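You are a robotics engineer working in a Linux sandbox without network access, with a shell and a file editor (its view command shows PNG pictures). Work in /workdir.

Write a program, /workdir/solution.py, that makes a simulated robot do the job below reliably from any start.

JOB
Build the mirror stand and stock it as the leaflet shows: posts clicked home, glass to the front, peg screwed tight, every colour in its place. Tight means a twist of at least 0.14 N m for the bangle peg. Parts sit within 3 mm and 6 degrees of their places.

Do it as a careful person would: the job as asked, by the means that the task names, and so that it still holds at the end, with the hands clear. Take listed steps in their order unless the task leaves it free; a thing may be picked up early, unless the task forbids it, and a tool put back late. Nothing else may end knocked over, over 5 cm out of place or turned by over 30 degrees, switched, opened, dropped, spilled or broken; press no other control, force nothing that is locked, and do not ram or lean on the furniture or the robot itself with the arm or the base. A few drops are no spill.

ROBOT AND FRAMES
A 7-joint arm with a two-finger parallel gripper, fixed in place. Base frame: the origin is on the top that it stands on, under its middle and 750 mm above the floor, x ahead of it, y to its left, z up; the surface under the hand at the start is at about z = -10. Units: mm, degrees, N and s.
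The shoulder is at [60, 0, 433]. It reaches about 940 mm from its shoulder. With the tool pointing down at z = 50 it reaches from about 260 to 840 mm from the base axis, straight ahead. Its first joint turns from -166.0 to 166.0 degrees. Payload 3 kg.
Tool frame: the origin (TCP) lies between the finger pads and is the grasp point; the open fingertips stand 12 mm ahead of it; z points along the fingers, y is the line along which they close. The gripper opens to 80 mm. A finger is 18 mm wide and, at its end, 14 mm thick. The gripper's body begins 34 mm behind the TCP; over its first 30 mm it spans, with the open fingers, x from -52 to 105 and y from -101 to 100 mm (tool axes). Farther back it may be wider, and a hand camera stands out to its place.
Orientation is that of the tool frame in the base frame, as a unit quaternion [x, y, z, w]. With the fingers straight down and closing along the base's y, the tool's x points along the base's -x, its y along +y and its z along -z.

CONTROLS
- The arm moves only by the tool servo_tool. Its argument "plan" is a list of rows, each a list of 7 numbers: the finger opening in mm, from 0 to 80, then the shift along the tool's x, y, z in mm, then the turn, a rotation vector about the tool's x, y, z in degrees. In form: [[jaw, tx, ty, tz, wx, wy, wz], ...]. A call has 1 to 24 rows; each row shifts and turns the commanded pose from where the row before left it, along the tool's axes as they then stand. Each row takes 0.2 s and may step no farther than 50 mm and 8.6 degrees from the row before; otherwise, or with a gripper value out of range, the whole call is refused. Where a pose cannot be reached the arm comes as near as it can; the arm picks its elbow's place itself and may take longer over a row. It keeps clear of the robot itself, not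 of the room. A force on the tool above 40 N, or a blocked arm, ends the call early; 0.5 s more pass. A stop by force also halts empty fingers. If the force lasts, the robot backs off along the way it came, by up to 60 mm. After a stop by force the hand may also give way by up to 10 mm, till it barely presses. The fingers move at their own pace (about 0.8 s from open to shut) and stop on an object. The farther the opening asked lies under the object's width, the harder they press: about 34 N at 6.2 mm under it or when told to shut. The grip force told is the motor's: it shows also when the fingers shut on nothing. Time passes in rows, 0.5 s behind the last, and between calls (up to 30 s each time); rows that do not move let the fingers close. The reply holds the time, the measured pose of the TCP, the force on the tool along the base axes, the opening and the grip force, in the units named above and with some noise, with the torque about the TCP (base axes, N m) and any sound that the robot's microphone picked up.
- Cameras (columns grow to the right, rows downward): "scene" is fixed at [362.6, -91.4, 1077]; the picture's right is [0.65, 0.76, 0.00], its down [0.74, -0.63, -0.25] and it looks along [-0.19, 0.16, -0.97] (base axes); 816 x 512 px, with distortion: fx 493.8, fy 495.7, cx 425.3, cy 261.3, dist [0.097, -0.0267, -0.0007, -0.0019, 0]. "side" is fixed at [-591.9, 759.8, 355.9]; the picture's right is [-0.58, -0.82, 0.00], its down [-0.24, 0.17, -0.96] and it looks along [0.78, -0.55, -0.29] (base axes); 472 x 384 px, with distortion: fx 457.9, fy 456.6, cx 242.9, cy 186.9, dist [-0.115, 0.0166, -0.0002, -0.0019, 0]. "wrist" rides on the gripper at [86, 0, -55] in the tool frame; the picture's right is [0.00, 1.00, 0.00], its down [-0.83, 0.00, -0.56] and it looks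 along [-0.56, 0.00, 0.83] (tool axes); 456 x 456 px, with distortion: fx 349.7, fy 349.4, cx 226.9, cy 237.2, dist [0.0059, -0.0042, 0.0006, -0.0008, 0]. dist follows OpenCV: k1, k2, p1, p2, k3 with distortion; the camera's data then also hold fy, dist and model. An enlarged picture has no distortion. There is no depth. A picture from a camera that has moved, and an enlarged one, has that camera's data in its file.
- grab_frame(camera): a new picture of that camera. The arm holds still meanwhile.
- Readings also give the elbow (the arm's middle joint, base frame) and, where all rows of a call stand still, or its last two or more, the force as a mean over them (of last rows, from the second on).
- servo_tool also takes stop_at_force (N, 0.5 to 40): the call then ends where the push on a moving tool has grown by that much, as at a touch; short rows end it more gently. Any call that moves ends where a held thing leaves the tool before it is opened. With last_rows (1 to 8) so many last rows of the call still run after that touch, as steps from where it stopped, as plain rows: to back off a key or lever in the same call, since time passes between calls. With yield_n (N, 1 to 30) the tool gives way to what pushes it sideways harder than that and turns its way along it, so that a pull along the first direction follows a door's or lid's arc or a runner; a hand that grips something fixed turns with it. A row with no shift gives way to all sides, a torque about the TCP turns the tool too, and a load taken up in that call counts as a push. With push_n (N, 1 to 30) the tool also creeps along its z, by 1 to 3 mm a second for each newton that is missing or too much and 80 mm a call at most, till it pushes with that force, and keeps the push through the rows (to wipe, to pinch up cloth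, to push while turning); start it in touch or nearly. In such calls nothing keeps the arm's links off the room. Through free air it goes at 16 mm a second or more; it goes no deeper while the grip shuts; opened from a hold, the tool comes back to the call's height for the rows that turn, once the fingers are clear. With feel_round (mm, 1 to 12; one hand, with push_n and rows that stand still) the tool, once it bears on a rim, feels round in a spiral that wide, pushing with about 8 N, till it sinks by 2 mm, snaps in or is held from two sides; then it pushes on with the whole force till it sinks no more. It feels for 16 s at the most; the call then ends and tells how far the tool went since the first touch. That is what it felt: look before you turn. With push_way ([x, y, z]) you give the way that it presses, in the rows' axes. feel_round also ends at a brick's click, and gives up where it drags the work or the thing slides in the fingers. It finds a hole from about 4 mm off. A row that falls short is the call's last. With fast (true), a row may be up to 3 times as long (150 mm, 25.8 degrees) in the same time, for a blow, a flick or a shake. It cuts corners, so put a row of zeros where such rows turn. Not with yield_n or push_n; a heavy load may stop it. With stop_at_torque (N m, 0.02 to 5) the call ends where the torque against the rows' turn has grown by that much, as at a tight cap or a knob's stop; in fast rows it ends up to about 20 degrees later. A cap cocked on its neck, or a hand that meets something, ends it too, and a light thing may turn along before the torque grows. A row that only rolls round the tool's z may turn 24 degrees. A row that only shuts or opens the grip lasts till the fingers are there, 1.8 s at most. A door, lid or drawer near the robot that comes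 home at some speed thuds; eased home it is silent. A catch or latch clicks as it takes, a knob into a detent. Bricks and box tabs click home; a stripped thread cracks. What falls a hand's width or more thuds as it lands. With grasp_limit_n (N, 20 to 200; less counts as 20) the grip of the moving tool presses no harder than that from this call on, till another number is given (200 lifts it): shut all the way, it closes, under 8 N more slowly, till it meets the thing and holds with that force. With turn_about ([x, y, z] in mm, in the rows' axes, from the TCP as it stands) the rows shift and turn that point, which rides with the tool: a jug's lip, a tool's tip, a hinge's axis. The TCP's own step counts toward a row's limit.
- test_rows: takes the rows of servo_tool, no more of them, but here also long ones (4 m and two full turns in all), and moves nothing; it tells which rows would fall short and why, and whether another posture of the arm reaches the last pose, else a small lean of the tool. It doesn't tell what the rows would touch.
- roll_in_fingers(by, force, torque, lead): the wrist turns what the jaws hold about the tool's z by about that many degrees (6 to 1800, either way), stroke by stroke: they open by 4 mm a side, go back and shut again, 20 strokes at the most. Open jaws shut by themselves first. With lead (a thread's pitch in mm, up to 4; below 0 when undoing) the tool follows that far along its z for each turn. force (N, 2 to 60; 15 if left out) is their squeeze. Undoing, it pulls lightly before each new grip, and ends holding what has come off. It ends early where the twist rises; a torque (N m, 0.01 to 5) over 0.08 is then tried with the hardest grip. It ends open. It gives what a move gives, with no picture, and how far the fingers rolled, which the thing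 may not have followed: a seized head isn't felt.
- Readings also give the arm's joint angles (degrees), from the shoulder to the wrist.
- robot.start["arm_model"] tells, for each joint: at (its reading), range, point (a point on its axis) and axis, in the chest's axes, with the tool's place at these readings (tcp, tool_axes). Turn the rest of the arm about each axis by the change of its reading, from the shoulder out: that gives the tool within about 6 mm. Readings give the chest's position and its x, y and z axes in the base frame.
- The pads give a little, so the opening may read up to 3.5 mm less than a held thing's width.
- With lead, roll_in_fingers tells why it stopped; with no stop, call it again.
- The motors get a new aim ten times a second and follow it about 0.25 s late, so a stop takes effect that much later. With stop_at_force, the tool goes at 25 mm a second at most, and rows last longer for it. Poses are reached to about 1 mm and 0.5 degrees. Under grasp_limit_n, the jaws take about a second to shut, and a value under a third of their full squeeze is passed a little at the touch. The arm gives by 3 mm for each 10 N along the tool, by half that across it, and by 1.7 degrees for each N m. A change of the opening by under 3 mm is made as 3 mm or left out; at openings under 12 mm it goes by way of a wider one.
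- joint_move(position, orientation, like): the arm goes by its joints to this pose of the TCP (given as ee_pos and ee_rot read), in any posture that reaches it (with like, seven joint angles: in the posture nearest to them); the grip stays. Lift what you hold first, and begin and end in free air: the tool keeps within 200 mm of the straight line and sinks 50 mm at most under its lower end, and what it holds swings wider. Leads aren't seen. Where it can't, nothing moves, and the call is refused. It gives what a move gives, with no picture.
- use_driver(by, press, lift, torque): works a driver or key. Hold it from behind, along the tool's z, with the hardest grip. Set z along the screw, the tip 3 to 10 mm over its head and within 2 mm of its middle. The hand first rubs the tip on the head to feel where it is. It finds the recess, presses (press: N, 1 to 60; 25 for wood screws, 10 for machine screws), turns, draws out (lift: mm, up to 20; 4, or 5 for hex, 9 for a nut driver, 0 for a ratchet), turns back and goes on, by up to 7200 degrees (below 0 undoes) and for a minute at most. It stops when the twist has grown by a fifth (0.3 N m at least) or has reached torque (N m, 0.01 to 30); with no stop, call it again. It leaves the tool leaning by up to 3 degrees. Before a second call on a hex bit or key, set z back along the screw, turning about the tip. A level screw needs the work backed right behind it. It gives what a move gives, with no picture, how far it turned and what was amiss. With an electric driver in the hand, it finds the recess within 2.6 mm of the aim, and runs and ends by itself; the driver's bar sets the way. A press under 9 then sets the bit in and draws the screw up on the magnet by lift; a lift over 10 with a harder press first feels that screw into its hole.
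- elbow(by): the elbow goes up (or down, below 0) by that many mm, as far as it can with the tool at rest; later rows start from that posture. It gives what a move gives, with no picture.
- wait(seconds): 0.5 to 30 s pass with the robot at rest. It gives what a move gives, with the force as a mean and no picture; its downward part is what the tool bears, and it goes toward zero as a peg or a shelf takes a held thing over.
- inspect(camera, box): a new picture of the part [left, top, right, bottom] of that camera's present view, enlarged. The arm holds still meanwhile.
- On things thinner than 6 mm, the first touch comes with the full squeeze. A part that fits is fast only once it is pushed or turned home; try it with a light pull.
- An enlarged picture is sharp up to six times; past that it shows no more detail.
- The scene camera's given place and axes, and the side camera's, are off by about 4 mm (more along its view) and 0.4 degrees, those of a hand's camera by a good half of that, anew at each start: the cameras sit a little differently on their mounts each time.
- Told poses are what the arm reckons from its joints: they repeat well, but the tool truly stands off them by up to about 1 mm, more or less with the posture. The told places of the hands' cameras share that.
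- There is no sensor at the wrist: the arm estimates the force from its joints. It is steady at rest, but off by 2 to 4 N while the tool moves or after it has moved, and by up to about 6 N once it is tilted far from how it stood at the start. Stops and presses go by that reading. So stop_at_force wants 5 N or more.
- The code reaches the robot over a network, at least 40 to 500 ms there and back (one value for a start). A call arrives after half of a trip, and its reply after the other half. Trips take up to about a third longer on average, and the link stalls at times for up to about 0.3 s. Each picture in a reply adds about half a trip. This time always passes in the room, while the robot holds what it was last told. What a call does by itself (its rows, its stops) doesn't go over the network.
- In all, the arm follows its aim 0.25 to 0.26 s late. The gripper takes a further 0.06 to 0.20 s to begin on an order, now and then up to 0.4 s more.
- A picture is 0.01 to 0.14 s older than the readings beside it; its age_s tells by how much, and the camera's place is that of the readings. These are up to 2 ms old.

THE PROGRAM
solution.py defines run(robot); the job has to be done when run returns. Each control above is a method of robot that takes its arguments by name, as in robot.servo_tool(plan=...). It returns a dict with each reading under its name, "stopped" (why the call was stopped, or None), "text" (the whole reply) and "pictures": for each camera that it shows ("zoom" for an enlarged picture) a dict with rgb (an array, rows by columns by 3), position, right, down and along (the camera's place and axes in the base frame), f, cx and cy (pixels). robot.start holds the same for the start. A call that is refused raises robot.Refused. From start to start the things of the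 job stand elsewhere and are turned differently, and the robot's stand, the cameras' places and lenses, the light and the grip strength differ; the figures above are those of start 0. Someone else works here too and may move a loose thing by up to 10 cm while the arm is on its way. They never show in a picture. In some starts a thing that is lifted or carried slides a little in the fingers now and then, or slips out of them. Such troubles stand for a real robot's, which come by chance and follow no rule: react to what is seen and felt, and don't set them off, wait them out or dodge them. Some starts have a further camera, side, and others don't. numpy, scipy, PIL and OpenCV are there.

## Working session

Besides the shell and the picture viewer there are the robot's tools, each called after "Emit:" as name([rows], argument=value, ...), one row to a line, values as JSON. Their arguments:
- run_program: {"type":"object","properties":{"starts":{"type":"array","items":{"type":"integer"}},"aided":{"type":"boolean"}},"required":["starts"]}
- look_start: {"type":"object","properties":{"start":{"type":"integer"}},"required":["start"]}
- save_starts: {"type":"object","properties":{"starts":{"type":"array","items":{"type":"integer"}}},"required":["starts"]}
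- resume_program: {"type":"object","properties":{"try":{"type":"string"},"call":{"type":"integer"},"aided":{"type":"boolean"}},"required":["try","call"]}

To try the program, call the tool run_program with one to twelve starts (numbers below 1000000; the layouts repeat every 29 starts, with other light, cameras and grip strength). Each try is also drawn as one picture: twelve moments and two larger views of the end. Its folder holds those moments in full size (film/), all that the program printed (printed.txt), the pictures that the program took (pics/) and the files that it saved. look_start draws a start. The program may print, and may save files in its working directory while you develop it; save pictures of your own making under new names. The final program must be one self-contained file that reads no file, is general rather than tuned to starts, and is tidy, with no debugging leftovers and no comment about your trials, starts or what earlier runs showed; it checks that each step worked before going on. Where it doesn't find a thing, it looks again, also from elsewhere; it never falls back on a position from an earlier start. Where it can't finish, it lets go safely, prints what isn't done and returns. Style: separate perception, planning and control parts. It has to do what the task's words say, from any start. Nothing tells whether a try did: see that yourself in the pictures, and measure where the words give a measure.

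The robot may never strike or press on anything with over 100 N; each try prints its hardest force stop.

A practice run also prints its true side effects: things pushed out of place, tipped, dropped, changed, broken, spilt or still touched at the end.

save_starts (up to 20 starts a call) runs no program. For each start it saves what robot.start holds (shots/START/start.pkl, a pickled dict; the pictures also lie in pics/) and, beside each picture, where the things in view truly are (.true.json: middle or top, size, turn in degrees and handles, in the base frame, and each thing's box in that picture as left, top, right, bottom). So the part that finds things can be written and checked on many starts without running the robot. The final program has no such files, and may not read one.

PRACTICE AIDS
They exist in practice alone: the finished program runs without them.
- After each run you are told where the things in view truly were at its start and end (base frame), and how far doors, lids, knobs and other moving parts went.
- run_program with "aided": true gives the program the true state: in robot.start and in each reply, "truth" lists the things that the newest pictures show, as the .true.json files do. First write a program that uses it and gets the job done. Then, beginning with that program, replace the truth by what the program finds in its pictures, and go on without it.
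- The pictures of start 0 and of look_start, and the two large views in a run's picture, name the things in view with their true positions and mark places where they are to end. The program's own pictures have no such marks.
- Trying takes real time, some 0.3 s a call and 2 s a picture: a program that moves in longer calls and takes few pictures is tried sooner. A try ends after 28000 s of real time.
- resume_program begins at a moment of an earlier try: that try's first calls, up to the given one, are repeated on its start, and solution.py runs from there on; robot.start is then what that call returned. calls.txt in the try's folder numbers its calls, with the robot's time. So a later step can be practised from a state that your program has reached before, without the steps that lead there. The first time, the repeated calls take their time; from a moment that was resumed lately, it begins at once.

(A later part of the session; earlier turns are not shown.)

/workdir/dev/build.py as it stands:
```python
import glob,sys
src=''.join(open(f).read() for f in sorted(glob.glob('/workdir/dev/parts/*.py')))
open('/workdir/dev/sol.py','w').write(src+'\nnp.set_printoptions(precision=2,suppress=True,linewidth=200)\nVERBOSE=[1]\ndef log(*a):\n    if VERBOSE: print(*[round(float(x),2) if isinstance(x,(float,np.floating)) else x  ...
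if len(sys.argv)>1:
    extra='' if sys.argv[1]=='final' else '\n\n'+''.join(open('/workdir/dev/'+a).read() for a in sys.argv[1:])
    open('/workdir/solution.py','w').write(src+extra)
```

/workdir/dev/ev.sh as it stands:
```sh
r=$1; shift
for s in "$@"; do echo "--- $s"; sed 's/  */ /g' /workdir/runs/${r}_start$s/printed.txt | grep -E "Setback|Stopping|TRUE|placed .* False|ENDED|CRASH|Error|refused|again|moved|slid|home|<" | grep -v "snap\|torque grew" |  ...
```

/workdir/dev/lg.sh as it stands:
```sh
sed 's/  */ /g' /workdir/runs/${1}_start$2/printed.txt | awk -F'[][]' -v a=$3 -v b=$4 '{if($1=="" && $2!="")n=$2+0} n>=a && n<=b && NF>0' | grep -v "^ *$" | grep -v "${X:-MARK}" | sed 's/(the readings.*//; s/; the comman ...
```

```bash
cd /workdir/dev && cat parts/54_slide.py; cat pl.sh
```

```text
TIPTOE, PLAY = 2.5, 6.0  # pushing fingertips stay this high over the floor, and start this far from the thing
SLIDE_LENGTHS = (30, 45, 65, 85, 105, 130, 160)


class Slide:
    """A level shift of the thing at a pose by the fingers; pushed at a point off its middle, it trails and turns."""

    def __init__(self, T, by, at=np.zeros(3), aside=0.0, length=1.0):
        self.T, self.by, self.at = T, by, at
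        self.curve = -aside / (aside ** 2 + length ** 2 / 12)
        self.opening = 0.0 if aside or length < 150 else 40.0
        self.station, self.play = None, np.zeros(3)  # where the hand starts, and how far it goes before it pushes

    def motion(self, share=1.0):
        angle = np.degrees(np.arctan(np.sinh(share * norm(self.by) * self.curve)))
        return pose(*self.at + share * self.by, angle) @ pose(*-self.at)


def tiptoes(point, opening, yaws, way=np.zeros(3)):
    """The tool poses at which the fingertips are as low as a point, and over it or, going along a way, up to it."""
    tools = []
    for grasp in grasps([(0, 0, 0, 0)], yaws, (0, 10, 20, 27, 37, 47), opening):
        corners = finger_boxes(opening).at(grasp.T).corners()
        lowest = corners[:, 2].min()
        corners = corners[corners[:, 2] < lowest + (21 if way.any() else 0.01)]
        lead = corners[corners @ way > (corners @ way).max() - 0.5].mean(0)
        tools.append(shifted(grasp.T, point - (*lead[:2], lowest)))
    return np.array(tools)


def plan_reach(world, tools, opening, by=np.zeros(3), fixed=Boxes()):
    """The best station at one of the tool poses from which the hand can go on past fixed boxes, or None."""
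    obstacles, hand = world.obstacles(), PALM + finger_boxes(opening)
    near, fixed = ((boxes + STAND).within(tools[0, :3, 3], 500) for boxes in (obstacles, fixed))
    palm = np.minimum(box_clearance(PALM, tools, near, 15.0), swept_clearance(PALM, tools, by, fixed, 15.0))
    k = np.flatnonzero(palm > 5)
    k = k[np.minimum(box_clearance(hand, tools[k], near), swept_clearance(hand, tools[k], by, fixed)) > 1.9]
    ways = free_ways(tools[k], hand, Boxes(), near + fixed.at(pose(*-by)))
    k, ways = k[~np.isnan(ways[:, 0])], ways[~np.isnan(ways[:, 0])]
    if not len(k):
        return None
    q, cost = postures_through(tools[k], (ways * BACK, by, by + ways * BACK), obstacles)
    cost += 1.5 * ramp(palm[k], 15, 3) ** 2 + 2 * norm(tools[k, :2, 2]) + [world.mistrust(T) for T in tools[k]]
    best = cost.argmin()
    return Station(None, tools[k[best]], 0.0, opening, ways[best], q[best], cost[best]) if cost[best] < np.inf else None


def plan_press(world, point):
    """The best station at which the shut fingers are just over a point, or None."""
    return plan_reach(world, tiptoes(point + TIPTOE * UP, 0.0, ALL_ROUND), 0.0)


def sort_out(world, T):
    """The boxes that go along when the thing at a pose slides, and those that stay."""
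    boxes = world.obstacles()
    with world.supposing(T, pose(0.01)):
        moves = abs(world.obstacles().T - boxes.T).max((1, 2)) > 1e-3
    return boxes[moves], boxes[~moves]


def slides_freely(world, slide):
    moving, fixed = sort_out(world, slide.T)
    gaps = box_clearance(moving, [raised(slide.motion(t), 2.5) for t in np.linspace(0, 1.1, 9)], fixed + STAND, 3.0)
    return gaps.min() > min(1, gaps[0] - 0.3)


def plan_hand(world, slide):
    """Finds a slide its station: a tray is gripped by an empty stand, all else is pushed.  Tells whether there is one."""
    (moving, fixed), way = sort_out(world, slide.T), unit(slide.by)
    for tray, stands, width, z in ((world.parts_tray, POST_STANDS, 30, 16), (world.stock_tray, BRUSH_STANDS.values(), 22, 24)):
        if slide.T is tray:
            tools = [tray @ pose(*xy) @ g.T for xy in stands for g in grasps([(0, 0, z, 0)], QUARTERS, LEANS, width)]
            slide.station = plan_reach(world, np.array(tools), width + 12.0, slide.by, fixed)
            return slide.station is not None
    for yaws in (HALVES,) if slide.opening else (QUARTERS, ALL_ROUND):
        tools = tiptoes(slide.at - PLAY * way, slide.opening, yaw_of(pose(*way), 3) + np.array(yaws), way)
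        slide.station, slide.play = plan_reach(world, tools, slide.opening, slide.by + PLAY * way, fixed), PLAY * way
        if slide.station is not None:
            return True
    return False


def plan_board_slide(world):
    """How to push the board back a little by the rack's pocket, if it is too near the robot for the hand; else None."""
    board = world.board
    if norm((board[:3, 3] - SHOULDER)[:2]) < 315 and apart(board, world.room)[0] < 5:
        for length, x in ((37, 0), (28, 0), (37, -78), (18, 0)):
            at = apply(board, (x - 5, RACK_POCKET[1] + 18, TIPTOE - POCKET_DEPTH))
            slide = Slide(board, length * board[:3, 1], at, -x, 2 * norm(np.array(BOARD_HALF)))
            if slides_freely(world, slide) and plan_hand(world, slide):
                return slide
    return None


def tray_slides(tray, length):
    return [Slide(tray, length * pose(yaw=a)[:3, 0]) for a in range(0, 360, 20)]


def part_slides(world, part, length):
    """Pushes near the ends of a low part's long sides and, but for brushes, at their middle; it may lever round a corner."""
    corners = part.kind.shape.boxes.at(part.T).corners() - part.middle
    axis = part.T[:3, 2 if part.T[2, 2] < 0.5 else 0]
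    for yaw in QUARTERS if np.ptp(corners[:, 2]) < 50 else ():
        way, across = pose(yaw=yaw + yaw_of(pose(*axis), 3))[:3, :2].T
        half = np.ptp(corners @ across) / 2
        for aside in (half - 20, 20 - half) * int(half > 55) + (0,) * (not part.kind.round or part.kind.height < 100):
            near = corners[corners @ across * aside >= 0.5 * aside ** 2]
            at = part.middle + (near @ way).min() * way + aside * across
            at[2] = world.floor(at[None] - 14 * way)[0] + TIPTOE
            slides = [Slide(part.T, length * way, at, aside, 2 * half * lever) for lever in (1, 0.7, 0.1)]
            yield next((slide for slide in slides if slides_freely(world, slide)), slides[0])


def freeing_slides(world, part, gives, trays):
    """Slides of a part or a tray after which the hand can take the part; short ones come first."""
    def cost_after(slide, share=1.0):
        with world.supposing(slide.T, slide.motion(share)):
            safe = slide.T is not part.T or world.over_table([part.middle])[0]
            return plan_transfer(world, part, part.T, None, gives)[0][0] if safe else np.inf

    for length in SLIDE_LENGTHS:
        slides = sum((tray_slides(tray, length) for tray in trays), list(part_slides(world, part, length)))
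        options = [(cost_after(slide), slide) for slide in slides if slides_freely(world, slide)]
        for cost, slide in sorted(options, key=first):
            if cost < np.inf and cost_after(slide, 1 - 12 / length) < np.inf and plan_hand(world, slide):
                yield slide


def plan_freeing(world, part):
    """The next slide that helps the hand to get at a part; a tray may have to make way first.  None if none does."""
    gives = giving_stations(world, part, world.seat(part), part.kind.grasps)
    tray = min(world.parts_tray, world.stock_tray, key=lambda T: apart(T, part.T)[0])
    if not gives or any(T is part.T for T in world.riders(tray)):
        return next(freeing_slides(world, part, gives, [tray]), None) if gives else None
    with world.supposing(tray, pose(z=-2000)):
        hinders = plan_transfer(world, part, part.T, None, gives)[0][0] < np.inf
        wishes = list(itertools.islice(freeing_slides(world, part, gives, []), 6))
    for slide in freeing_slides(world, part, gives, [tray] * int(hinders)):
        return slide
    for length in SLIDE_LENGTHS:
        for slide in tray_slides(tray, length):
            with world.supposing(tray, slide.motion(1 - 8 / length)):
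                helps = any(slides_freely(world, wish) for wish in wishes) and any(freeing_slides(world, part, gives, []))
            if helps and slides_freely(world, slide) and plan_hand(world, slide):
                return slide
    return None
cd /workdir/dev; python3 build.py; export OMP_NUM_THREADS=1 OPENBLAS_NUM_THREADS=1
a=("$@"); n=${#a[@]}; h=$((n/2))
(python3 plant.py ${a[@]:0:$h} > /tmp/a.txt 2>&1 &  python3 plant.py ${a[@]:$h} > /tmp/b.txt 2>&1; wait); cat /tmp/a.txt /tmp/b.txt | awk 'NF>2'
```

```bash
cd /workdir/dev && time timeout 570 bash pl.sh 4 33 20 25 7 36 19 28 35 0 | cut -c1-330
```

```text
4 22 B18/2 lipstick:6/l0 [tray black po 65 c0 11s] black po:10/l110/RE
33 33 B37t/1 [tray black po 65 c0 22s] black po:13/l90/RE
20 65 B37t/1 [tray bangle p 85 c0 26s] bangle p:11/l40/RE [tray black po 85 c0 17s] [part black po 65t c3 5s]
25 12 B37t/1 bangle p:10/l40/RE black po:15/l110/RE
7 14 B37/1 [part top rail 30 c0 3s] black po:11/l90/RE
36 126 B37/0 [tray top rail 105 c0 112s] [part top rail 30t c3 5s] top rail:7/l22
19 11 B37/1 lipstick:7/l0 black po:11/l90/RE
28 13 B37/0 brush ho:6/l30 [tray black po 45 c0 2s]
35 18 B37/1 [tray top rail 30 c0 6s] [part top rail 45 c1 4s] top rail:6/l7
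0 9 B37/1 lipstick:7/l0 pink lip:7/l22
real	2m56.835s
user	5m20.359s
sys	0m1.144s
```

```bash
cd /workdir/dev && python3 build.py dev.py
```

```text
(no output)
```

Emit:
run_program(starts=[0,4,20,25,28,35,36,19], aided=true)

```text
start 0: the program ran to its end; ended at 3859 s after 1804 calls; force stops 20, the hardest at 64 N; side effects: none; picture: runs/038_start0/film.png
truly, at the start (base frame, mm): mirror middle [65.0, 486.0, 58.0], turned -62.0 degrees; top rail middle [-98.0, 400.0, 10.0], turned -62.0 degrees; bangle middle [523.0, -55.0, 4.0], turned -51.0 degrees; lipstick rack middle [325.0, -93.0, 10.0], turned -51.0 degrees; brush holder middle [227.0, -199.0, 13.0], turned 37.0 degrees; red lipstick middle [441.0, -16.0, 32.0], turned -85.0 degrees; pink lipstick middle [436.0, 123.0, 26.0], turned 117.0 degrees; orange lipstick middle [354.0, 2.0, 32.0], turned 160.0 degrees; purple lipstick middle [384.0, -65.0, 32.0], turned -104.0 degrees; teal nail polish middle [392.0, 19.0, 29.0], turned -51.0 degrees; yellow nail polish middle [431.0, -129.0, 29.0], turned 7.0 degrees; black powder brush middle [442.0, 60.0, 58.0], turned -51.0 degrees; white blusher brush middle [477.0, 18.0, 58.0], turned -51.0 degrees; grooved post middle [-52.0, 492.0, 70.0], turned -62.0 degrees; grooved post middle [-23.0, 440.0, 70.0], turned -62.0 degrees; bangle peg middle [9.0, 378.0, 22.0], turned 118.0 degrees
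truly, at the end (base frame, mm): mirror middle [121.0, 499.0, 11.0], turned -65.0 degrees; top rail middle [-99.0, 399.0, 10.0], turned -62.0 degrees; bangle middle [523.0, -55.0, 4.0], turned -51.0 degrees; lipstick rack middle [325.0, -93.0, 10.0], turned -51.0 degrees; brush holder middle [227.0, -199.0, 13.0], turned 37.0 degrees; red lipstick middle [441.0, -16.0, 32.0], turned -85.0 degrees; pink lipstick middle [436.0, 123.0, 26.0], turned 117.0 degrees; orange lipstick middle [354.0, 2.0, 32.0], turned 160.0 degrees; purple lipstick middle [384.0, -65.0, 32.0], turned -104.0 degrees; teal nail polish middle [392.0, 19.0, 29.0], turned -51.0 degrees; yellow nail polish middle [431.0, -129.0, 29.0], turned 7.0 degrees; black powder brush middle [442.0, 60.0, 58.0], turned -51.0 degrees; white blusher brush middle [477.0, 18.0, 58.0], turned -51.0 degrees; grooved post middle [239.0, 321.0, 74.0], turned -51.0 degrees; grooved post middle [349.0, 184.0, 74.0], turned -51.0 degrees; bangle peg middle [9.0, 377.0, 22.0], turned 118.0 degrees
                                                                                                                                                                                                                                                                                                                                                                                                                                                                                                                                                                                                                                                                                                                                                                                                                                                                                                                                                                                                                                                                                                                                                                                                                                                                                                                                                                                        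                                                                                                                                                                                                                                                                                                                                                                                                                                                                                                                                                                                                                                                                                                                                                                                                                                                                                                                                                                                                                                                                                                                                                         
open: ['mirror', 'top rail', 'bangle peg'] 2650 s

start 4: the program ran to its end; ended at 1372 s after 763 calls; force stops 0; side effects: none; picture: runs/038_start4/film.png
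truly, at the start (base frame, mm): mirror middle [24.0, 460.0, 64.0], turned -42.0 degrees; top rail middle [-101.0, 323.0, 16.0], turned -42.0 degrees; bangle middle [571.0, -2.0, 10.0], turned -39.0 degrees; lipstick rack middle [281.0, -133.0, 10.0], turned -26.0 degrees; brush holder middle [469.0, -128.0, 24.0], turned -105.0 degrees; red lipstick middle [511.0, -87.0, 38.0], turned 93.0 degrees; pink lipstick middle [378.0, 6.0, 38.0], turned -39.0 degrees; orange lipstick middle [514.0, -40.0, 38.0], turned -39.0 degrees; purple lipstick middle [410.0, -33.0, 38.0], turned 26.0 degrees; teal nail polish middle [427.0, 44.0, 35.0], turned -39.0 degrees; yellow nail polish middle [474.0, 6.0, 35.0], turned -39.0 degrees; black powder brush middle [471.0, 159.0, 7.0], turned -119.0 degrees; white blusher brush middle [511.0, 59.0, 63.0], turned -39.0 degrees; grooved post middle [-88.0, 427.0, 76.0], turned -42.0 degrees; grooved post middle [-44.0, 386.0, 76.0], turned -42.0 degrees; bangle peg middle [8.0, 339.0, 28.0], turned 138.0 degrees
truly, at the end (base frame, mm): mirror middle [279.0, 244.0, 80.0], turned -39.0 degrees; top rail middle [279.0, 243.0, 149.0], turned 141.0 degrees; bangle middle [326.0, 104.0, 26.0], turned 72.0 degrees; lipstick rack middle [198.0, 193.0, 20.0], turned -39.0 degrees; brush holder middle [126.0, 269.0, 28.0], turned 141.0 degrees; red lipstick middle [159.0, 225.0, 46.0], turned 51.0 degrees; pink lipstick middle [185.0, 204.0, 46.0], turned -39.0 degrees; orange lipstick middle [211.0, 183.0, 46.0], turned -129.0 degrees; purple lipstick middle [237.0, 162.0, 46.0], turned 51.0 degrees; teal nail polish middle [262.0, 125.0, 39.0], turned -18.0 degrees; yellow nail polish middle [293.0, 162.0, 39.0], turned -91.0 degrees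; black powder brush middle [139.0, 285.0, 71.0], turned 18.0 degrees; white blusher brush middle [113.0, 253.0, 71.0], turned 80.0 degrees; grooved post middle [211.0, 299.0, 80.0], turned -39.0 degrees; grooved post middle [348.0, 188.0, 80.0], turned -39.0 degrees; bangle peg middle [326.0, 103.0, 44.0], turned 179.0 degrees
                                                                                                                                                                                                                                                                                                                                                                                                                                                                                                                                                                                                                                                                                                                                                                                                                                                                                                                                                                                                                                                                                                                                                                                                                                                                                                                                                                                                                                                                                                                                                                                                                                                                                                                                                                                                                                                                                                                                                                                                                                                                                                                                                      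                                                                                                                                                                                                                                                                                                                                                                                                                             
open: [] 1147 s

start 20: the program ran to its end; ended at 1685 s after 1079 calls; force stops 0; side effects: none; picture: runs/038_start20/film.png
truly, at the start (base frame, mm): mirror middle [78.0, 432.0, 65.0], turned -45.0 degrees; top rail middle [-52.0, 300.0, 17.0], turned -45.0 degrees; bangle middle [595.0, -76.0, 11.0], turned -44.0 degrees; lipstick rack middle [404.0, -137.0, 17.0], turned -44.0 degrees; brush holder middle [498.0, -198.0, 26.0], turned -44.0 degrees; red lipstick middle [387.0, -59.0, 39.0], turned -88.0 degrees; pink lipstick middle [555.0, -155.0, 39.0], turned -173.0 degrees; orange lipstick middle [478.0, -274.0, 33.0], turned 148.0 degrees; purple lipstick middle [543.0, -112.0, 39.0], turned -72.0 degrees; teal nail polish middle [456.0, -18.0, 36.0], turned -44.0 degrees; yellow nail polish middle [499.0, -60.0, 36.0], turned -44.0 degrees; black powder brush middle [497.0, 95.0, 8.0], turned -111.0 degrees; white blusher brush middle [541.0, -10.0, 65.0], turned -44.0 degrees; grooved post middle [-35.0, 403.0, 77.0], turned -45.0 degrees; grooved post middle [8.0, 361.0, 77.0], turned -45.0 degrees; bangle peg middle [49.0, 296.0, 23.0], turned -18.0 degrees
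truly, at the end (base frame, mm): mirror middle [339.0, 194.0, 81.0], turned -52.0 degrees; top rail middle [340.0, 194.0, 150.0], turned 128.0 degrees; bangle middle [356.0, 45.0, 27.0], turned 59.0 degrees; lipstick rack middle [250.0, 163.0, 21.0], turned -52.0 degrees; brush holder middle [196.0, 252.0, 30.0], turned 128.0 degrees; red lipstick middle [219.0, 202.0, 47.0], turned -52.0 degrees; pink lipstick middle [239.0, 176.0, 47.0], turned 127.0 degrees; orange lipstick middle [260.0, 150.0, 47.0], turned 128.0 degrees; purple lipstick middle [281.0, 124.0, 47.0], turned -142.0 degrees; teal nail polish middle [298.0, 82.0, 40.0], turned 13.0 degrees; yellow nail polish middle [336.0, 112.0, 40.0], turned -128.0 degrees; black powder brush middle [497.0, 95.0, 8.0], turned -112.0 degrees; white blusher brush middle [541.0, -10.0, 65.0], turned -44.0 degrees; grooved post middle [285.0, 263.0, 81.0], turned -52.0 degrees; grooved post middle [395.0, 125.0, 81.0], turned -52.0 degrees; bangle peg middle [355.0, 47.0, 45.0], turned 83.0 degrees
                                                                                                                                                                                                                                                                                                                                                                                                                                                                                                                                                                                                                                                                                                                                                                                                                                                                                                                                                                                                                                                                                                                                                                                                                                                                                                                                                                                    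                                                                                                                                                                                                                                                                                                                                                                                                                                                                                                                                                                                                                                                                                                                                                                                                                                                                                                                                                                                                                                                                                                                                          
open: ['bangle', 'black powder brush', 'white blusher brush'] 1491 s

start 25: the program ran to its end; ended at 1058 s after 621 calls; force stops 2, the hardest at 40 N; side effects: none; picture: runs/038_start25/film.png
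truly, at the start (base frame, mm): mirror middle [9.0, 492.0, 68.0], turned -46.0 degrees; top rail middle [-124.0, 365.0, 20.0], turned -46.0 degrees; bangle middle [547.0, 41.0, 14.0], turned -39.0 degrees; lipstick rack middle [297.0, -188.0, 14.0], turned 152.0 degrees; brush holder middle [461.0, -89.0, 29.0], turned -39.0 degrees; red lipstick middle [424.0, -7.0, 42.0], turned -39.0 degrees; pink lipstick middle [359.0, 68.0, 42.0], turned -55.0 degrees; orange lipstick middle [514.0, -38.0, 42.0], turned -169.0 degrees; purple lipstick middle [390.0, 21.0, 42.0], turned -39.0 degrees; teal nail polish middle [416.0, 120.0, 39.0], turned -141.0 degrees; yellow nail polish middle [456.0, 33.0, 39.0], turned 94.0 degrees; black powder brush middle [463.0, 207.0, 11.0], turned -83.0 degrees; white blusher brush middle [488.0, 102.0, 68.0], turned -39.0 degrees; grooved post middle [-104.0, 467.0, 80.0], turned -46.0 degrees; grooved post middle [-63.0, 423.0, 80.0], turned -46.0 degrees; bangle peg middle [6.0, 382.0, 26.0], turned 90.0 degrees
truly, at the end (base frame, mm): mirror middle [265.0, 287.0, 84.0], turned -45.0 degrees; top rail middle [265.0, 287.0, 153.0], turned 135.0 degrees; bangle middle [298.0, 143.0, 30.0], turned -114.0 degrees; lipstick rack middle [178.0, 247.0, 24.0], turned -45.0 degrees; brush holder middle [114.0, 328.0, 33.0], turned 135.0 degrees; red lipstick middle [143.0, 282.0, 50.0], turned 45.0 degrees; pink lipstick middle [166.0, 259.0, 50.0], turned -45.0 degrees; orange lipstick middle [190.0, 235.0, 50.0], turned -135.0 degrees; purple lipstick middle [213.0, 212.0, 50.0], turned -45.0 degrees; teal nail polish middle [237.0, 171.0, 43.0], turned 148.0 degrees; yellow nail polish middle [270.0, 206.0, 43.0], turned 33.0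 degrees; black powder brush middle [463.0, 207.0, 11.0], turned -83.0 degrees; white blusher brush middle [100.0, 314.0, 76.0], turned 75.0 degrees; grooved post middle [203.0, 350.0, 84.0], turned -45.0 degrees; grooved post middle [327.0, 226.0, 84.0], turned -45.0 degrees; bangle peg middle [297.0, 143.0, 48.0], turned 47.0 degrees
                                                                                                                                                                                                                                                                                                                                                                                                                                                                                                                                                                                                                                                                                                                                                                                                                                                                                                                                                                                                                                                                                                                                                                                                                                                                                                                                                                                                                                                                                                                                                                                                                                                                                                                                                                                                                                                                                                                                                                                                                                                                                                                                              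                                                                                                                                                                                                                                                                                                                                                                                                                  
open: ['black powder brush'] 970 s

start 28: the program ran to its end; ended at 1255 s after 636 calls; force stops 0; side effects: none; picture: runs/038_start28/film.png
truly, at the start (base frame, mm): mirror middle [64.0, 497.0, 65.0], turned -44.0 degrees; top rail middle [-64.0, 363.0, 17.0], turned -44.0 degrees; bangle middle [570.0, 26.0, 11.0], turned 172.0 degrees; lipstick rack middle [374.0, -36.0, 17.0], turned -47.0 degrees; brush holder middle [238.0, -95.0, 20.0], turned -175.0 degrees; red lipstick middle [450.0, -17.0, 39.0], turned 60.0 degrees; pink lipstick middle [425.0, 7.0, 39.0], turned -128.0 degrees; orange lipstick middle [471.0, -78.0, 39.0], turned 13.0 degrees; purple lipstick middle [538.0, -58.0, 39.0], turned 29.0 degrees; teal nail polish middle [450.0, 84.0, 36.0], turned 164.0 degrees; yellow nail polish middle [473.0, 36.0, 36.0], turned -47.0 degrees; black powder brush middle [514.0, 121.0, 14.0], turned -140.0 degrees; white blusher brush middle [517.0, 84.0, 65.0], turned -47.0 degrees; grooved post middle [-48.0, 466.0, 77.0], turned -44.0 degrees; grooved post middle [-5.0, 424.0, 77.0], turned -44.0 degrees; bangle peg middle [46.0, 376.0, 29.0], turned 136.0 degrees
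truly, at the end (base frame, mm): mirror middle [315.0, 291.0, 81.0], turned -46.0 degrees; top rail middle [316.0, 291.0, 150.0], turned 134.0 degrees; bangle middle [347.0, 144.0, 27.0], turned 111.0 degrees; lipstick rack middle [229.0, 250.0, 21.0], turned 134.0 degrees; brush holder middle [166.0, 333.0, 30.0], turned 135.0 degrees; red lipstick middle [194.0, 286.0, 47.0], turned 134.0 degrees; pink lipstick middle [217.0, 262.0, 47.0], turned -136.0 degrees; orange lipstick middle [241.0, 238.0, 47.0], turned 44.0 degrees; purple lipstick middle [263.0, 215.0, 47.0], turned 44.0 degrees; teal nail polish middle [286.0, 175.0, 40.0], turned -164.0 degrees; yellow nail polish middle [320.0, 208.0, 40.0], turned -94.0 degrees; black powder brush middle [492.0, 82.0, 15.0], turned -140.0 degrees; white blusher brush middle [152.0, 319.0, 73.0], turned -150.0 degrees; grooved post middle [378.0, 228.0, 81.0], turned 134.0 degrees; grooved post middle [254.0, 354.0, 81.0], turned -45.0 degrees; bangle peg middle [347.0, 146.0, 45.0], turned 106.0 degrees
                                                                                                                                                                                                                                                                                                                                                                                                                                                                                                                                                                                                                                                                                                                                                                                                                                                                                                                                                                                                                                                                                                                                                                                                                                                                                                                                                                              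                                                                                                                                                                                                                                                                                                                                                                                                                                                                                                                                                                                                                                                                                                                                                                                                                                                                                                                                                                                                                                                                                                                                                                                 
open: ['black powder brush'] 1056 s

start 35: the program ran to its end; ended at 328 s after 182 calls; force stops 3, the hardest at 40 N; side effects: none; picture: runs/038_start35/film.png
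truly, at the start (base frame, mm): mirror middle [364.0, 380.0, 67.0], turned -91.0 degrees; top rail middle [95.0, 250.0, 5.0], turned -13.0 degrees; bangle middle [384.0, -314.0, 13.0], turned -92.0 degrees; lipstick rack middle [211.0, -211.0, 19.0], turned -92.0 degrees; brush holder middle [229.0, -322.0, 28.0], turned -92.0 degrees; red lipstick middle [272.0, -244.0, 41.0], turned -92.0 degrees; pink lipstick middle [276.0, -154.0, 41.0], turned -92.0 degrees; orange lipstick middle [298.0, -321.0, 41.0], turned -145.0 degrees; purple lipstick middle [274.0, -199.0, 41.0], turned -92.0 degrees; teal nail polish middle [335.0, -172.0, 38.0], turned -92.0 degrees; yellow nail polish middle [313.0, -224.0, 38.0], turned 83.0 degrees; black powder brush middle [539.0, -293.0, 11.0], turned -47.0 degrees; white blusher brush middle [398.0, -229.0, 67.0], turned -92.0 degrees; grooved post middle [265.0, 441.0, 79.0], turned -91.0 degrees; grooved post middle [264.0, 381.0, 79.0], turned -91.0 degrees; bangle peg middle [263.0, 311.0, 31.0], turned 89.0 degrees
truly, at the end (base frame, mm): mirror middle [396.0, 77.0, 83.0], turned -88.0 degrees; top rail middle [95.0, 250.0, 5.0], turned -13.0 degrees; bangle middle [384.0, -314.0, 13.0], turned -92.0 degrees; lipstick rack middle [211.0, -211.0, 19.0], turned -92.0 degrees; brush holder middle [229.0, -322.0, 28.0], turned -92.0 degrees; red lipstick middle [272.0, -244.0, 41.0], turned -92.0 degrees; pink lipstick middle [276.0, -154.0, 41.0], turned -92.0 degrees; orange lipstick middle [298.0, -321.0, 41.0], turned -145.0 degrees; purple lipstick middle [274.0, -199.0, 41.0], turned -92.0 degrees; teal nail polish middle [335.0, -172.0, 38.0], turned -92.0 degrees; yellow nail polish middle [313.0, -224.0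, 38.0], turned 83.0 degrees; black powder brush middle [539.0, -293.0, 11.0], turned -47.0 degrees; white blusher brush middle [398.0, -229.0, 67.0], turned -92.0 degrees; grooved post middle [393.0, 164.0, 84.0], turned -88.0 degrees; grooved post middle [399.0, -12.0, 84.0], turned -88.0 degrees; bangle peg middle [263.0, 311.0, 31.0], turned 89.0 degrees
                                                                                                                                                                                                                                                                                                                                                                                                                                                                                                                                                                                                                                                                                                                                                                                                                                                                                                                                                                                                                                                                                                                                                                                                                                                                                                                                                                                                                                                                                                                                                                                                                                                                                                                                                                                                                                                                                                                                                                                                                                                                                                                       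                                                                                                                                                                                                                                                                                                                                                                                                                     
open: ['top rail', 'bangle peg', 'brush holder'] 308 s

start 36: the program ran to its end; ended at 275 s after 165 calls; force stops 2, the hardest at 40 N; side effects: none; picture: runs/038_start36/film.png
truly, at the start (base frame, mm): mirror middle [73.0, 483.0, 59.0], turned -45.0 degrees; top rail middle [-56.0, 211.0, 4.0], turned 43.0 degrees; bangle middle [585.0, -60.0, 5.0], turned -52.0 degrees; lipstick rack middle [390.0, -80.0, 11.0], turned 137.0 degrees; brush holder middle [471.0, -167.0, 20.0], turned -52.0 degrees; red lipstick middle [454.0, -79.0, 33.0], turned -52.0 degrees; pink lipstick middle [399.0, -8.0, 33.0], turned -52.0 degrees; orange lipstick middle [476.0, 147.0, 27.0], turned -119.0 degrees; purple lipstick middle [426.0, -44.0, 33.0], turned -52.0 degrees; teal nail polish middle [533.0, -114.0, 30.0], turned -100.0 degrees; yellow nail polish middle [512.0, -22.0, 30.0], turned -111.0 degrees; black powder brush middle [634.0, 143.0, 3.0], turned 167.0 degrees; white blusher brush middle [540.0, 13.0, 59.0], turned -52.0 degrees; grooved post middle [-40.0, 454.0, 72.0], turned -45.0 degrees; grooved post middle [2.0, 412.0, 72.0], turned -45.0 degrees; bangle peg middle [52.0, 363.0, 23.0], turned 135.0 degrees
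truly, at the end (base frame, mm): mirror middle [74.0, 485.0, 59.0], turned -45.0 degrees; top rail middle [-56.0, 211.0, 4.0], turned 43.0 degrees; bangle middle [585.0, -60.0, 5.0], turned -52.0 degrees; lipstick rack middle [390.0, -80.0, 11.0], turned 137.0 degrees; brush holder middle [471.0, -167.0, 20.0], turned -52.0 degrees; red lipstick middle [454.0, -79.0, 33.0], turned -52.0 degrees; pink lipstick middle [399.0, -8.0, 33.0], turned -52.0 degrees; orange lipstick middle [476.0, 147.0, 27.0], turned -119.0 degrees; purple lipstick middle [426.0, -44.0, 33.0], turned -52.0 degrees; teal nail polish middle [533.0, -114.0, 30.0], turned -100.0 degrees; yellow nail polish middle [512.0, -22.0, 30.0], turned -111.0 degrees; black powder brush middle [634.0, 143.0, 3.0], turned 167.0 degrees; white blusher brush middle [540.0, 13.0, 59.0], turned -52.0 degrees; grooved post middle [255.0, 328.0, 76.0], turned -46.0 degrees; grooved post middle [103.0, 403.0, 11.0], turned -44.0 degrees; bangle peg middle [52.0, 363.0, 23.0], turned 135.0 degrees
                                                                                                                                                                                                                                                                                                                                                                                                                                                                                                                                                                                                                                                                                                                                                                                                                                                                                                                                                                                                                                                                                                                                                                                                                                                                                                                                                                                   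                                                                                                                                                                                                                                                                                                                                                                                                                                                                                                                                                                                                                                                                                                                                                                                                                                                                                                                                                                                                                                                                                                                                                               
open: ['first post', 'mirror', 'top rail'] 284 s

start 19: the program ran to its end; ended at 1255 s after 760 calls; force stops 2, the hardest at 72 N; side effects: none; picture: runs/038_start19/film.png
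truly, at the start (base frame, mm): mirror middle [54.0, 506.0, 63.0], turned -50.0 degrees; top rail middle [-87.0, 387.0, 15.0], turned -50.0 degrees; bangle middle [536.0, -13.0, 9.0], turned -118.0 degrees; lipstick rack middle [220.0, -148.0, 9.0], turned 141.0 degrees; brush holder middle [438.0, -153.0, 23.0], turned -46.0 degrees; red lipstick middle [437.0, -86.0, 37.0], turned -151.0 degrees; pink lipstick middle [425.0, 37.0, 37.0], turned -108.0 degrees; orange lipstick middle [494.0, -80.0, 37.0], turned -168.0 degrees; purple lipstick middle [380.0, -35.0, 37.0], turned -46.0 degrees; teal nail polish middle [392.0, 8.0, 34.0], turned -57.0 degrees; yellow nail polish middle [426.0, -24.0, 34.0], turned 54.0 degrees; black powder brush middle [454.0, 119.0, 12.0], turned -77.0 degrees; white blusher brush middle [487.0, 34.0, 62.0], turned -46.0 degrees; grooved post middle [-61.0, 487.0, 75.0], turned -50.0 degrees; grooved post middle [-22.0, 442.0, 75.0], turned -50.0 degrees; bangle peg middle [23.0, 388.0, 27.0], turned 130.0 degrees
truly, at the end (base frame, mm): mirror middle [293.0, 256.0, 79.0], turned -47.0 degrees; top rail middle [292.0, 255.0, 148.0], turned 133.0 degrees; bangle middle [322.0, 110.0, 25.0], turned 180.0 degrees; lipstick rack middle [205.0, 217.0, 19.0], turned 133.0 degrees; brush holder middle [145.0, 301.0, 27.0], turned 133.0 degrees; red lipstick middle [172.0, 253.0, 45.0], turned -136.0 degrees; pink lipstick middle [194.0, 229.0, 45.0], turned 133.0 degrees; orange lipstick middle [217.0, 205.0, 45.0], turned 133.0 degrees; purple lipstick middle [239.0, 181.0, 45.0], turned -47.0 degrees; teal nail polish middle [261.0, 141.0, 38.0], turned -47.0 degrees; yellow nail polish middle [296.0, 174.0, 38.0], turned 9.0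 degrees; black powder brush middle [159.0, 315.0, 70.0], turned 48.0 degrees; white blusher brush middle [130.0, 288.0, 70.0], turned 72.0 degrees; grooved post middle [232.0, 320.0, 79.0], turned -47.0 degrees; grooved post middle [353.0, 192.0, 79.0], turned -47.0 degrees; bangle peg middle [320.0, 110.0, 43.0], turned -140.0 degrees
                                                                                                                                                                                                                                                                                                                                                                                                                                                                                                                                                                                                                                                                                                                                                                                                                                                                                                                                                                                                                                                                                                                                                                                                                                                                                                                                                                                                                                                                                                                                                                                                                                                                                                                                                                                                                                                                                                                                                                                                                                                                                                                                             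                                                                                                                                                                                                                                                                                                                                                                                                                                      
open: [] 1086 s
```

```bash
cd /workdir/dev; W=125 bash ev.sh 038 36 35
```

```text
--- 36
[71] < servo_tool {} stopped in row 2: the force on the tool passed its limit at 40 N 
[76] < servo_tool {} stopped in row 2: the force on the tool passed its limit at 40 N 
[82] slid [30.1 28.84 2.55] [26.66 25.66 0. ] [4.32 4.16 0. ] [-10.7 -9.5 7.7] 40.0
[95] board again 0.92 [-2.07 -2.37 -0. ] -0.35
[119] < servo_tool {'heard': 'thud'} stopped in row 6: the held thing left the tool
Setback: the arm was stopped on its way
Setback: there is no way to move the first post
Setback: there is no way to move the first post
Setback: there is no way to move the first post
Setback: there is no way to move the first post
Setback: there is no way to move the first post
Setback: there is no way to move the first post
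Setback: there is no way to move the first post
ENDED 
--- 35
[65] < servo_tool {} stopped in row 2: the force on the tool passed its limit at 40 N 
[69] < servo_tool {} stopped in row 2: the force on the tool passed its limit at 40 N 
[76] < servo_tool {} stopped in row 2: the force on the tool passed its limit at 40 N 
[81] slid [44.22 -0.05 8.66] [36.95 1.85 0. ] [5.99 0.3 0. ] [-14.7 -1. 11. ] 39.8
[95] board again 0.85 [-8.51 -1.4 -0. ] -0.57
[117] TRUE SLIDE grooved post [ 0.08 0.47 -8.22]
Setback: there is no way to move the top rail
Setback: there is no way to move the top rail
Setback: there is no way to move the top rail
Setback: there is no way to move the top rail
Setback: there is no way to move the top rail
Setback: there is no way to move the top rail
Setback: there is no way to move the top rail
Setback: there is no way to move the top rail
ENDED 
```

```bash
cd /workdir/dev && W=125 bash ev.sh 038 0 | head -40; cat ev.sh
```

```text
--- 0
[74] < servo_tool {} stopped in row 2: the force on the tool passed its limit at 40 N 
[78] < servo_tool {} stopped in row 2: the force on the tool passed its limit at 40 N 
[78] slid [32.35 26.28 2.65] [28.81 23.22 0. ] [4.67 3.76 0. ] [-0.3 -1.8 -0.6] 40.0
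[92] board again 0.85 [-4.05 -3.32 -0. ] -0.23
[144] TRUE SLIDE grooved post [ 1.37 0.44 -3.21]
Setback: the mirror cannot be put there as it is held
[170] TRUE SLIDE mirror [2.62 0.82 0.41]
[175] TRUE SLIDE mirror [ 4.43 -0.29 -0.11]
[176] < servo_tool {} stopped in row 1: the force on the tool passed its limit at 44 N 
[181] < servo_tool {} stopped in row 1: the force on the tool passed its limit at 61 N 
[185] < servo_tool {} stopped in row 1: the force on the tool passed its limit at 48 N 
[190] < servo_tool {} stopped in row 1: the force on the tool passed its limit at 54 N 
[194] < servo_tool {} stopped in row 1: the force on the tool passed its limit at 59 N 
[198] < servo_tool {} stopped in row 1: the force on the tool passed its limit at 48 N 
[202] < servo_tool {} stopped in row 1: the force on the tool passed its limit at 64 N 
[209] TRUE SLIDE mirror [-1.95 0.44 -1.8 ]
[210] < servo_tool {} stopped in row 1: the force on the tool passed its limit at 48 N 
[214] < servo_tool {} stopped in row 1: the force on the tool passed its limit at 55 N 
[218] < servo_tool {} stopped in row 1: the force on the tool passed its limit at 55 N 
[222] < servo_tool {} stopped in row 1: the force on the tool passed its limit at 58 N 
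[227] < servo_tool {} stopped in row 1: the force on the tool passed its limit at 55 N 
[232] < servo_tool {} stopped in row 1: the force on the tool passed its limit at 48 N 
[236] < servo_tool {} stopped in row 1: the force on the tool passed its limit at 49 N 
[241] < servo_tool {} stopped in row 1: the force on the tool passed its limit at 54 N 
[245] < servo_tool {} stopped in row 1: the force on the tool passed its limit at 50 N 
[249] < servo_tool {} stopped in row 1: the force on the tool passed its limit at 48 N 
[253] < servo_tool {} stopped in row 1: the force on the tool passed its limit at 56 N 
Setback: the mirror does not go into its place
[418] pressed home -9.23
Setback: the mirror is not where it was
Setback: the mirror is not to be found
Setback: the mirror is not to be found
Setback: the mirror is not to be found
Setback: the mirror is not to be found
Setback: the mirror is not where it was
[1271] tray moved 0.49 45.56 0.11
[1271] tray moved 0.65 58.42 0.2
[1290] tray moved 0.68 58.01 0.18
[1301] tray moved 0.54 47.17 0.05
r=$1; shift
for s in "$@"; do echo "--- $s"; sed 's/  */ /g' /workdir/runs/${r}_start$s/printed.txt | grep -E "Setback|Stopping|TRUE|placed .* False|ENDED|CRASH|Error|refused|again|moved|slid|home|<" | grep -v "snap\|torque grew" | sed 's/(the readings.*//; s/; the commanded pose.*//' | cut -c1-${W:-150}; done
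```

```bash
cd /workdir/dev && python3 c1.py 038 36 60 84 | cut -c1-190; cat c1.py
```

```text
60 servo_t 1  117.3 [228.3, 186.9, 42.6] [-0.8, -1.2, 0.3] 40.0   
61 servo_t 9 {'stop_at_force': 9} 119.7 [224.6, 184.3, 16.7] [-1.7, -0.8, 0.8] 40.0   
62 servo_t 3  121.0 [224.6, 184.2, 16.8] [-1.7, -0.8, 0.8] 40.0   
63 servo_t 2 {'stop_at_force': 20} 122.0 [226.7, 185.8, 16.7] [-1.4, -0.9, -0.2] 40.0   
64 servo_t 2 {'stop_at_force': 20} 123.0 [229.7, 187.8, 17.3] [-1.9, -1.0, 0.0] 40.0   
65 servo_t 2 {'stop_at_force': 20} 124.1 [231.3, 190.6, 17.0] [-3.3, -1.2, 0.1] 40.0   
66 servo_t 2 {'stop_at_force': 20} 125.1 [231.6, 190.4, 17.0] [-6.6, -6.1, 2.3] 40.0   
67 servo_t 2 {'stop_at_force': 20} 126.1 [233.6, 192.2, 17.5] [-8.1, -6.6, 3.9] 40.0   
68 servo_t 2 {'stop_at_force': 20} 127.2 [236.1, 194.9, 18.3] [-8.2, -7.2, 5.6] 40.0   
69 servo_t 2 {'stop_at_force': 20} 128.2 [237.7, 196.5, 18.2] [-9.3, -7.8, 5.4] 40.0   
70 servo_t 2 {'stop_at_force': 20} 129.2 [239.7, 198.8, 18.1] [-7.6, -7.8, 4.2] 40.0   
71 servo_t 2 {'stop_at_force': 20} 130.3 [240.3, 199.5, 18.1] [-1.2, -1.1, -0.4] 40.0  stopped in row 2: the force on the tool passed its limit at 40 N (the  
72 servo_t 2 {'stop_at_force': 20} 131.4 [240.9, 199.7, 18.1] [-3.6, -5.6, 1.2] 40.0   
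73 servo_t 2 {'stop_at_force': 20} 132.4 [241.8, 200.3, 18.1] [-8.0, -7.9, 2.0] 40.0   
74 servo_t 2 {'stop_at_force': 20} 133.4 [242.9, 201.8, 18.8] [-9.9, -7.9, 4.5] 40.0   
75 servo_t 2 {'stop_at_force': 20} 134.5 [245.8, 204.7, 19.0] [-9.3, -9.0, 6.9] 40.0   
76 servo_t 2 {'stop_at_force': 20} 135.6 [246.4, 205.6, 19.1] [-2.2, -1.3, 0.6] 40.0  stopped in row 2: the force on the tool passed its limit at 40 N (the  
77 servo_t 2 {'stop_at_force': 20} 136.6 [246.3, 205.7, 19.0] [-5.9, -4.1, 2.1] 40.0   
78 servo_t 2 {'stop_at_force': 20} 137.7 [247.4, 206.6, 19.5] [-8.4, -6.6, 4.1] 40.0   
79 servo_t 2 {'stop_at_force': 20} 138.7 [249.2, 207.9, 20.1] [-10.3, -8.2, 5.8] 40.0   
80 servo_t 2 {'stop_at_force': 20} 139.8 [251.8, 210.4, 20.1] [-10.3, -8.7, 5.2] 40.0   
81 servo_t 2 {'stop_at_force': 20} 140.8 [254.5, 212.5, 20.0] [-9.5, -8.6, 7.0] 40.0   
82 servo_t 2 {'stop_at_force': 20} 141.8 [255.0, 213.0, 19.7] [-10.7, -9.5, 7.7] 40.0   
83 servo_t 3  143.1 [255.0, 213.0, 19.7] [-10.5, -9.2, 7.3] 40.0   
84 servo_t 1  143.9 [254.5, 213.2, 19.2] [-4.5, -5.3, 2.6] 40.0   
import sys,pickle,numpy as np
np.set_printoptions(precision=1,suppress=True,linewidth=200)
def calls(path):
    f=open(f'/workdir/runs/{path}/calls.pkl','rb')
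    while True:
        try: yield pickle.load(f)
        except EOFError: return
if __name__=='__main__':
    a,b=int(sys.argv[3]),int(sys.argv[4])
    for n,c,k,r in calls(f'{sys.argv[1]}_start{sys.argv[2]}'):
        if a<=n<=b and 'ee_pos' in r: print(n,c[:7],len(k.get('plan',[])),{x:y for x,y in k.items() if x not in('plan','position','orientation','like','box','camera')} or '',r.get('clock'),r['ee_pos'],r['force'],r['grip_width'],np.array(r['joint angles']) if len(sys.argv)>5 else '',str(r['stopped'] or '')[:70],r.get('heard',''))
```

```bash
cd /workdir/dev && python3 c1.py 038 36 108 121 | cut -c1-190; bash lg.sh 038 36 96 121 | cut -c1-200
```

```text
108 servo_t 3  187.0 [1.9, 411.9, 182.6] [-0.9, -1.0, 0.8] 40.0   
110 servo_t 1  188.2 [0.9, 412.4, 182.7] [-1.3, -1.5, 0.9] 40.0   
111 servo_t 8 {'stop_at_force': 9} 190.5 [1.5, 412.3, 146.5] [-1.6, -1.9, 0.1] 40.0   
112 servo_t 1  191.3 [1.1, 411.8, 154.3] [-1.7, -1.2, 0.3] 40.0   
113 servo_t 1  192.2 [1.6, 412.9, 150.6] [-1.1, -0.7, 0.8] 40.0   
114 servo_t 1  193.0 [1.8, 413.3, 148.7] [-1.0, -0.7, 1.0] 40.0   
115 servo_t 9 {'stop_at_force': 9} 195.4 [1.3, 413.1, 122.2] [-1.8, -1.4, 0.5] 40.0   
116 servo_t 3  197.1 [1.3, 413.1, 122.2] [-1.9, -1.4, 0.5] 21.4   
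117 servo_t 5  198.7 [1.3, 412.6, 164.4] [-0.9, -1.2, -0.1] 22.0   
119 servo_t 24  200.5 [58.9, 411.7, 289.1] [-0.7, -1.2, 0.7] 0.0  stopped in row 6: the held thing left the tool; the commanded pose is  thud
120 servo_t 3  201.8 [58.9, 411.8, 289.1] [-0.9, -1.0, 0.5] 0.0   
121 servo_t 3  203.2 [58.9, 411.8, 289.1] [-0.9, -1.1, 0.5] 13.9   
[105] relocate first post 0.72 0.17 1.53
[105] relocate second post 0.78 0.32 0.87
[105] relocate mirror 0.69 0.82 0.15
[105] relocate bangle peg 0.89 0.2 0.38
[105] spot top rail 0.81 [-55.97 210.97 2.39 -0.03 -0.06 1. ]
[105] == first post 0.08 0.06 lean 0.0 [ 0. 0. 125.] h 0.0 [ 98.31 21.3 -0.31 150.51 0. 8.02 -36.44] [ 32.36 17.6 0. 157.71 0. 4.69 -101.2 ]
[109] check first post 0.8 0.83 [-1.15 0.57 0.13] [-0.14 0.12 1.18]
[115] at grasp False [-0.3 0.22 0.06] [-0.02 -0.08 0.05]
[116] grip 21.4 22 40.8 [-1.82 -1.4 0.5 ]
[119] < servo_tool {'heard': 'thud'} stopped in row 6: the held thing left the tool
[119] offset [-1.48 -0.22 -0.16] [-0.26 -0.1 0.07]
Setback: the arm was stopped on its way
The first post has slipped out of the hand.
```

```bash
cd /workdir/runs && for d in $(ls -d 0[12]*_start* 03*_start*); do f=$d/printed.txt; [ -f $f ] || continue; n=$(grep -c "== " $f); e=$(grep -E "left the tool|slipped out|TRUE SLIDE" $f | sed 's/; the commanded.*//; s/< servo_tool//; s/stopped in row/row/; s/the held thing//; s/  */ /g' | tr '\n' '|' | cut -c1-260); [ $n -gt 0 ] && echo "$d n=$n $e"; done
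```

```text
011_start16 n=3 
014_start16 n=2 
015_start16 n=1 
017_start16 n=5 
018_start16 n=10 
021_start16 n=6 
023_start16 n=3 
024_start16 n=15 
025_start16 n=7 
027_start1 n=7 [63] {} row 5: left the tool|The first post has slipped out of the hand.|
027_start10 n=19 [337] TRUE SLIDE lipstick rack [-0.54 -0.36 4.07]|[360] TRUE SLIDE brush holder [-0.42 0.44 6.21]|[426] TRUE SLIDE pink lipstick [ 0.01 0.19 17.29]|[460] TRUE SLIDE orange lipstick [ 0.02 0.29 16.49]|[485] TRUE SLIDE purple lipstick [-0.84 0.01 16.97]|[508] TR
027_start17 n=11 [285] TRUE SLIDE lipstick rack [-0.38 0.23 4.7 ]|[310] TRUE SLIDE brush holder [-1.02 0.25 6.53]|
027_start2 n=22 [316] TRUE SLIDE lipstick rack [ 0.39 -0.32 3.9 ]|[350] TRUE SLIDE brush holder [-0.89 -0.81 5.61]|[416] TRUE SLIDE pink lipstick [ 0.53 -0.6 17.49]|[455] TRUE SLIDE orange lipstick [-0.5 0.42 17.59]|[482] TRUE SLIDE purple lipstick [ 0.35 0.16 17.6 ]|[602] TR
027_start3 n=19 [278] TRUE SLIDE lipstick rack [1.01 0. 9.62]|[327] TRUE SLIDE pink lipstick [ 0.41 0.16 18.1 ]|[349] TRUE SLIDE orange lipstick [ 0.57 -0.42 16.89]|[370] TRUE SLIDE purple lipstick [ 0.41 0.07 17. ]|[402] TRUE SLIDE yellow nail polish [4.26 0.42 0.53]|[457] T
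027_start7 n=4 [174] TRUE SLIDE top rail [-1.28 0.5 7.73]|
027_start8 n=24 [195] TRUE SLIDE bangle peg [-1.23 -0.19 4.87]|[200] TRUE SLIDE bangle peg [-0.45 -0.9 3.29]|[336] TRUE SLIDE lipstick rack [-0.08 0.44 3.8 ]|[361] TRUE SLIDE brush holder [ 0.8 -0.95 6.19]|[431] TRUE SLIDE pink lipstick [-0.22 0.19 16.6 ]|[464] TRUE SLIDE ora
030_start0 n=8 [182] {} row 4: left the tool|The bangle peg has slipped out of the hand.|[202] TRUE SLIDE bangle peg [-0.83 0.13 24.5 ]|[203] TRUE SLIDE bangle peg [ 0.38 -0.96 6.7 ]|[203] < joint_move {} left the tool|The bangle peg has slipped out of the hand.|
030_start12 n=9 
030_start13 n=26 [600] TRUE SLIDE black powder brush [ 0.9 -2.83 -0.17]|[606] TRUE SLIDE black powder brush [ 6.27 -1.86 -1.23]|
030_start20 n=13 [356] TRUE SLIDE brush holder [-15.41 0.46 -10.06]|[399] TRUE SLIDE brush holder [ 17.95 -0.61 -10.98]|[407] TRUE SLIDE brush holder [-4.58 0.18 3.07]|[483] TRUE SLIDE brush holder [2.59 1.09 0.65]|
030_start35 n=3 [117] TRUE SLIDE grooved post [ 1.58 0.01 -6.61]|
030_start36 n=24 [393] < joint_move {'heard': 'thud'} left the tool|The top rail has slipped out of the hand.|[485] TRUE SLIDE bangle peg [ 2.77 0.42 -0.52]|[594] TRUE SLIDE lipstick rack [-0.05 0.24 2.95]|[722] {'heard': 'thud'} row 3: left the tool|The yellow nail polish has
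032_start0 n=6 [172] TRUE SLIDE top rail [-0.56 -1.28 3.72]|
032_start20 n=24 [335] TRUE SLIDE lipstick rack [-0.26 -0.11 3.9 ]|[536] TRUE SLIDE yellow nail polish [ 2.6 -0.7 3.55]|[678] TRUE SLIDE white blusher brush [-1. 2.47 -0.11]|[758] {'heard': 'thud'} row 9: left the tool|The white blusher brush has slipped out of the hand.|[918]
032_start25 n=9 
032_start28 n=7 
032_start35 n=3 [96] TRUE SLIDE grooved post [ 0.06 -0.05 -2.61]|
032_start36 n=18 [715] TRUE SLIDE bangle [-0.36 -0.11 6.7 ]|
032_start4 n=5 
032_start42 n=17 [258] TRUE SLIDE bangle peg [-2.21 0.36 1.9 ]|
038_start0 n=5 [144] TRUE SLIDE grooved post [ 1.37 0.44 -3.21]|[170] TRUE SLIDE mirror [2.62 0.82 0.41]|[175] TRUE SLIDE mirror [ 4.43 -0.29 -0.11]|[209] TRUE SLIDE mirror [-1.95 0.44 -1.8 ]|
038_start19 n=17 [342] TRUE SLIDE lipstick rack [-0.76 0.6 3.8 ]|[444] TRUE SLIDE orange lipstick [-2.41 -0.35 1.19]|[465] TRUE SLIDE purple lipstick [-2.15 -0.08 2.69]|
038_start20 n=25 [250] {'heard': 'thud'} row 15: left the tool|The bangle peg has slipped out of the hand.|[302] {'heard': 'thud'} row 9: left the tool|The bangle peg has slipped out of the hand.|[595] TRUE SLIDE orange lipstick [1.4 0.11 2.32]|[746] TRUE SLIDE yellow nail pol
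038_start25 n=18 
038_start28 n=17 
038_start35 n=3 [117] TRUE SLIDE grooved post [ 0.08 0.47 -8.22]|
038_start36 n=2 [119] {'heard': 'thud'} row 6: left the tool|The first post has slipped out of the hand.|
038_start4 n=20 [343] < joint_move {} left the tool|The red lipstick has slipped out of the hand.|[659] TRUE SLIDE black powder brush [-2.63 -0.19 7.78]|[659] {} row 1: left the tool|The black powder brush has slipped out of the hand.|
```

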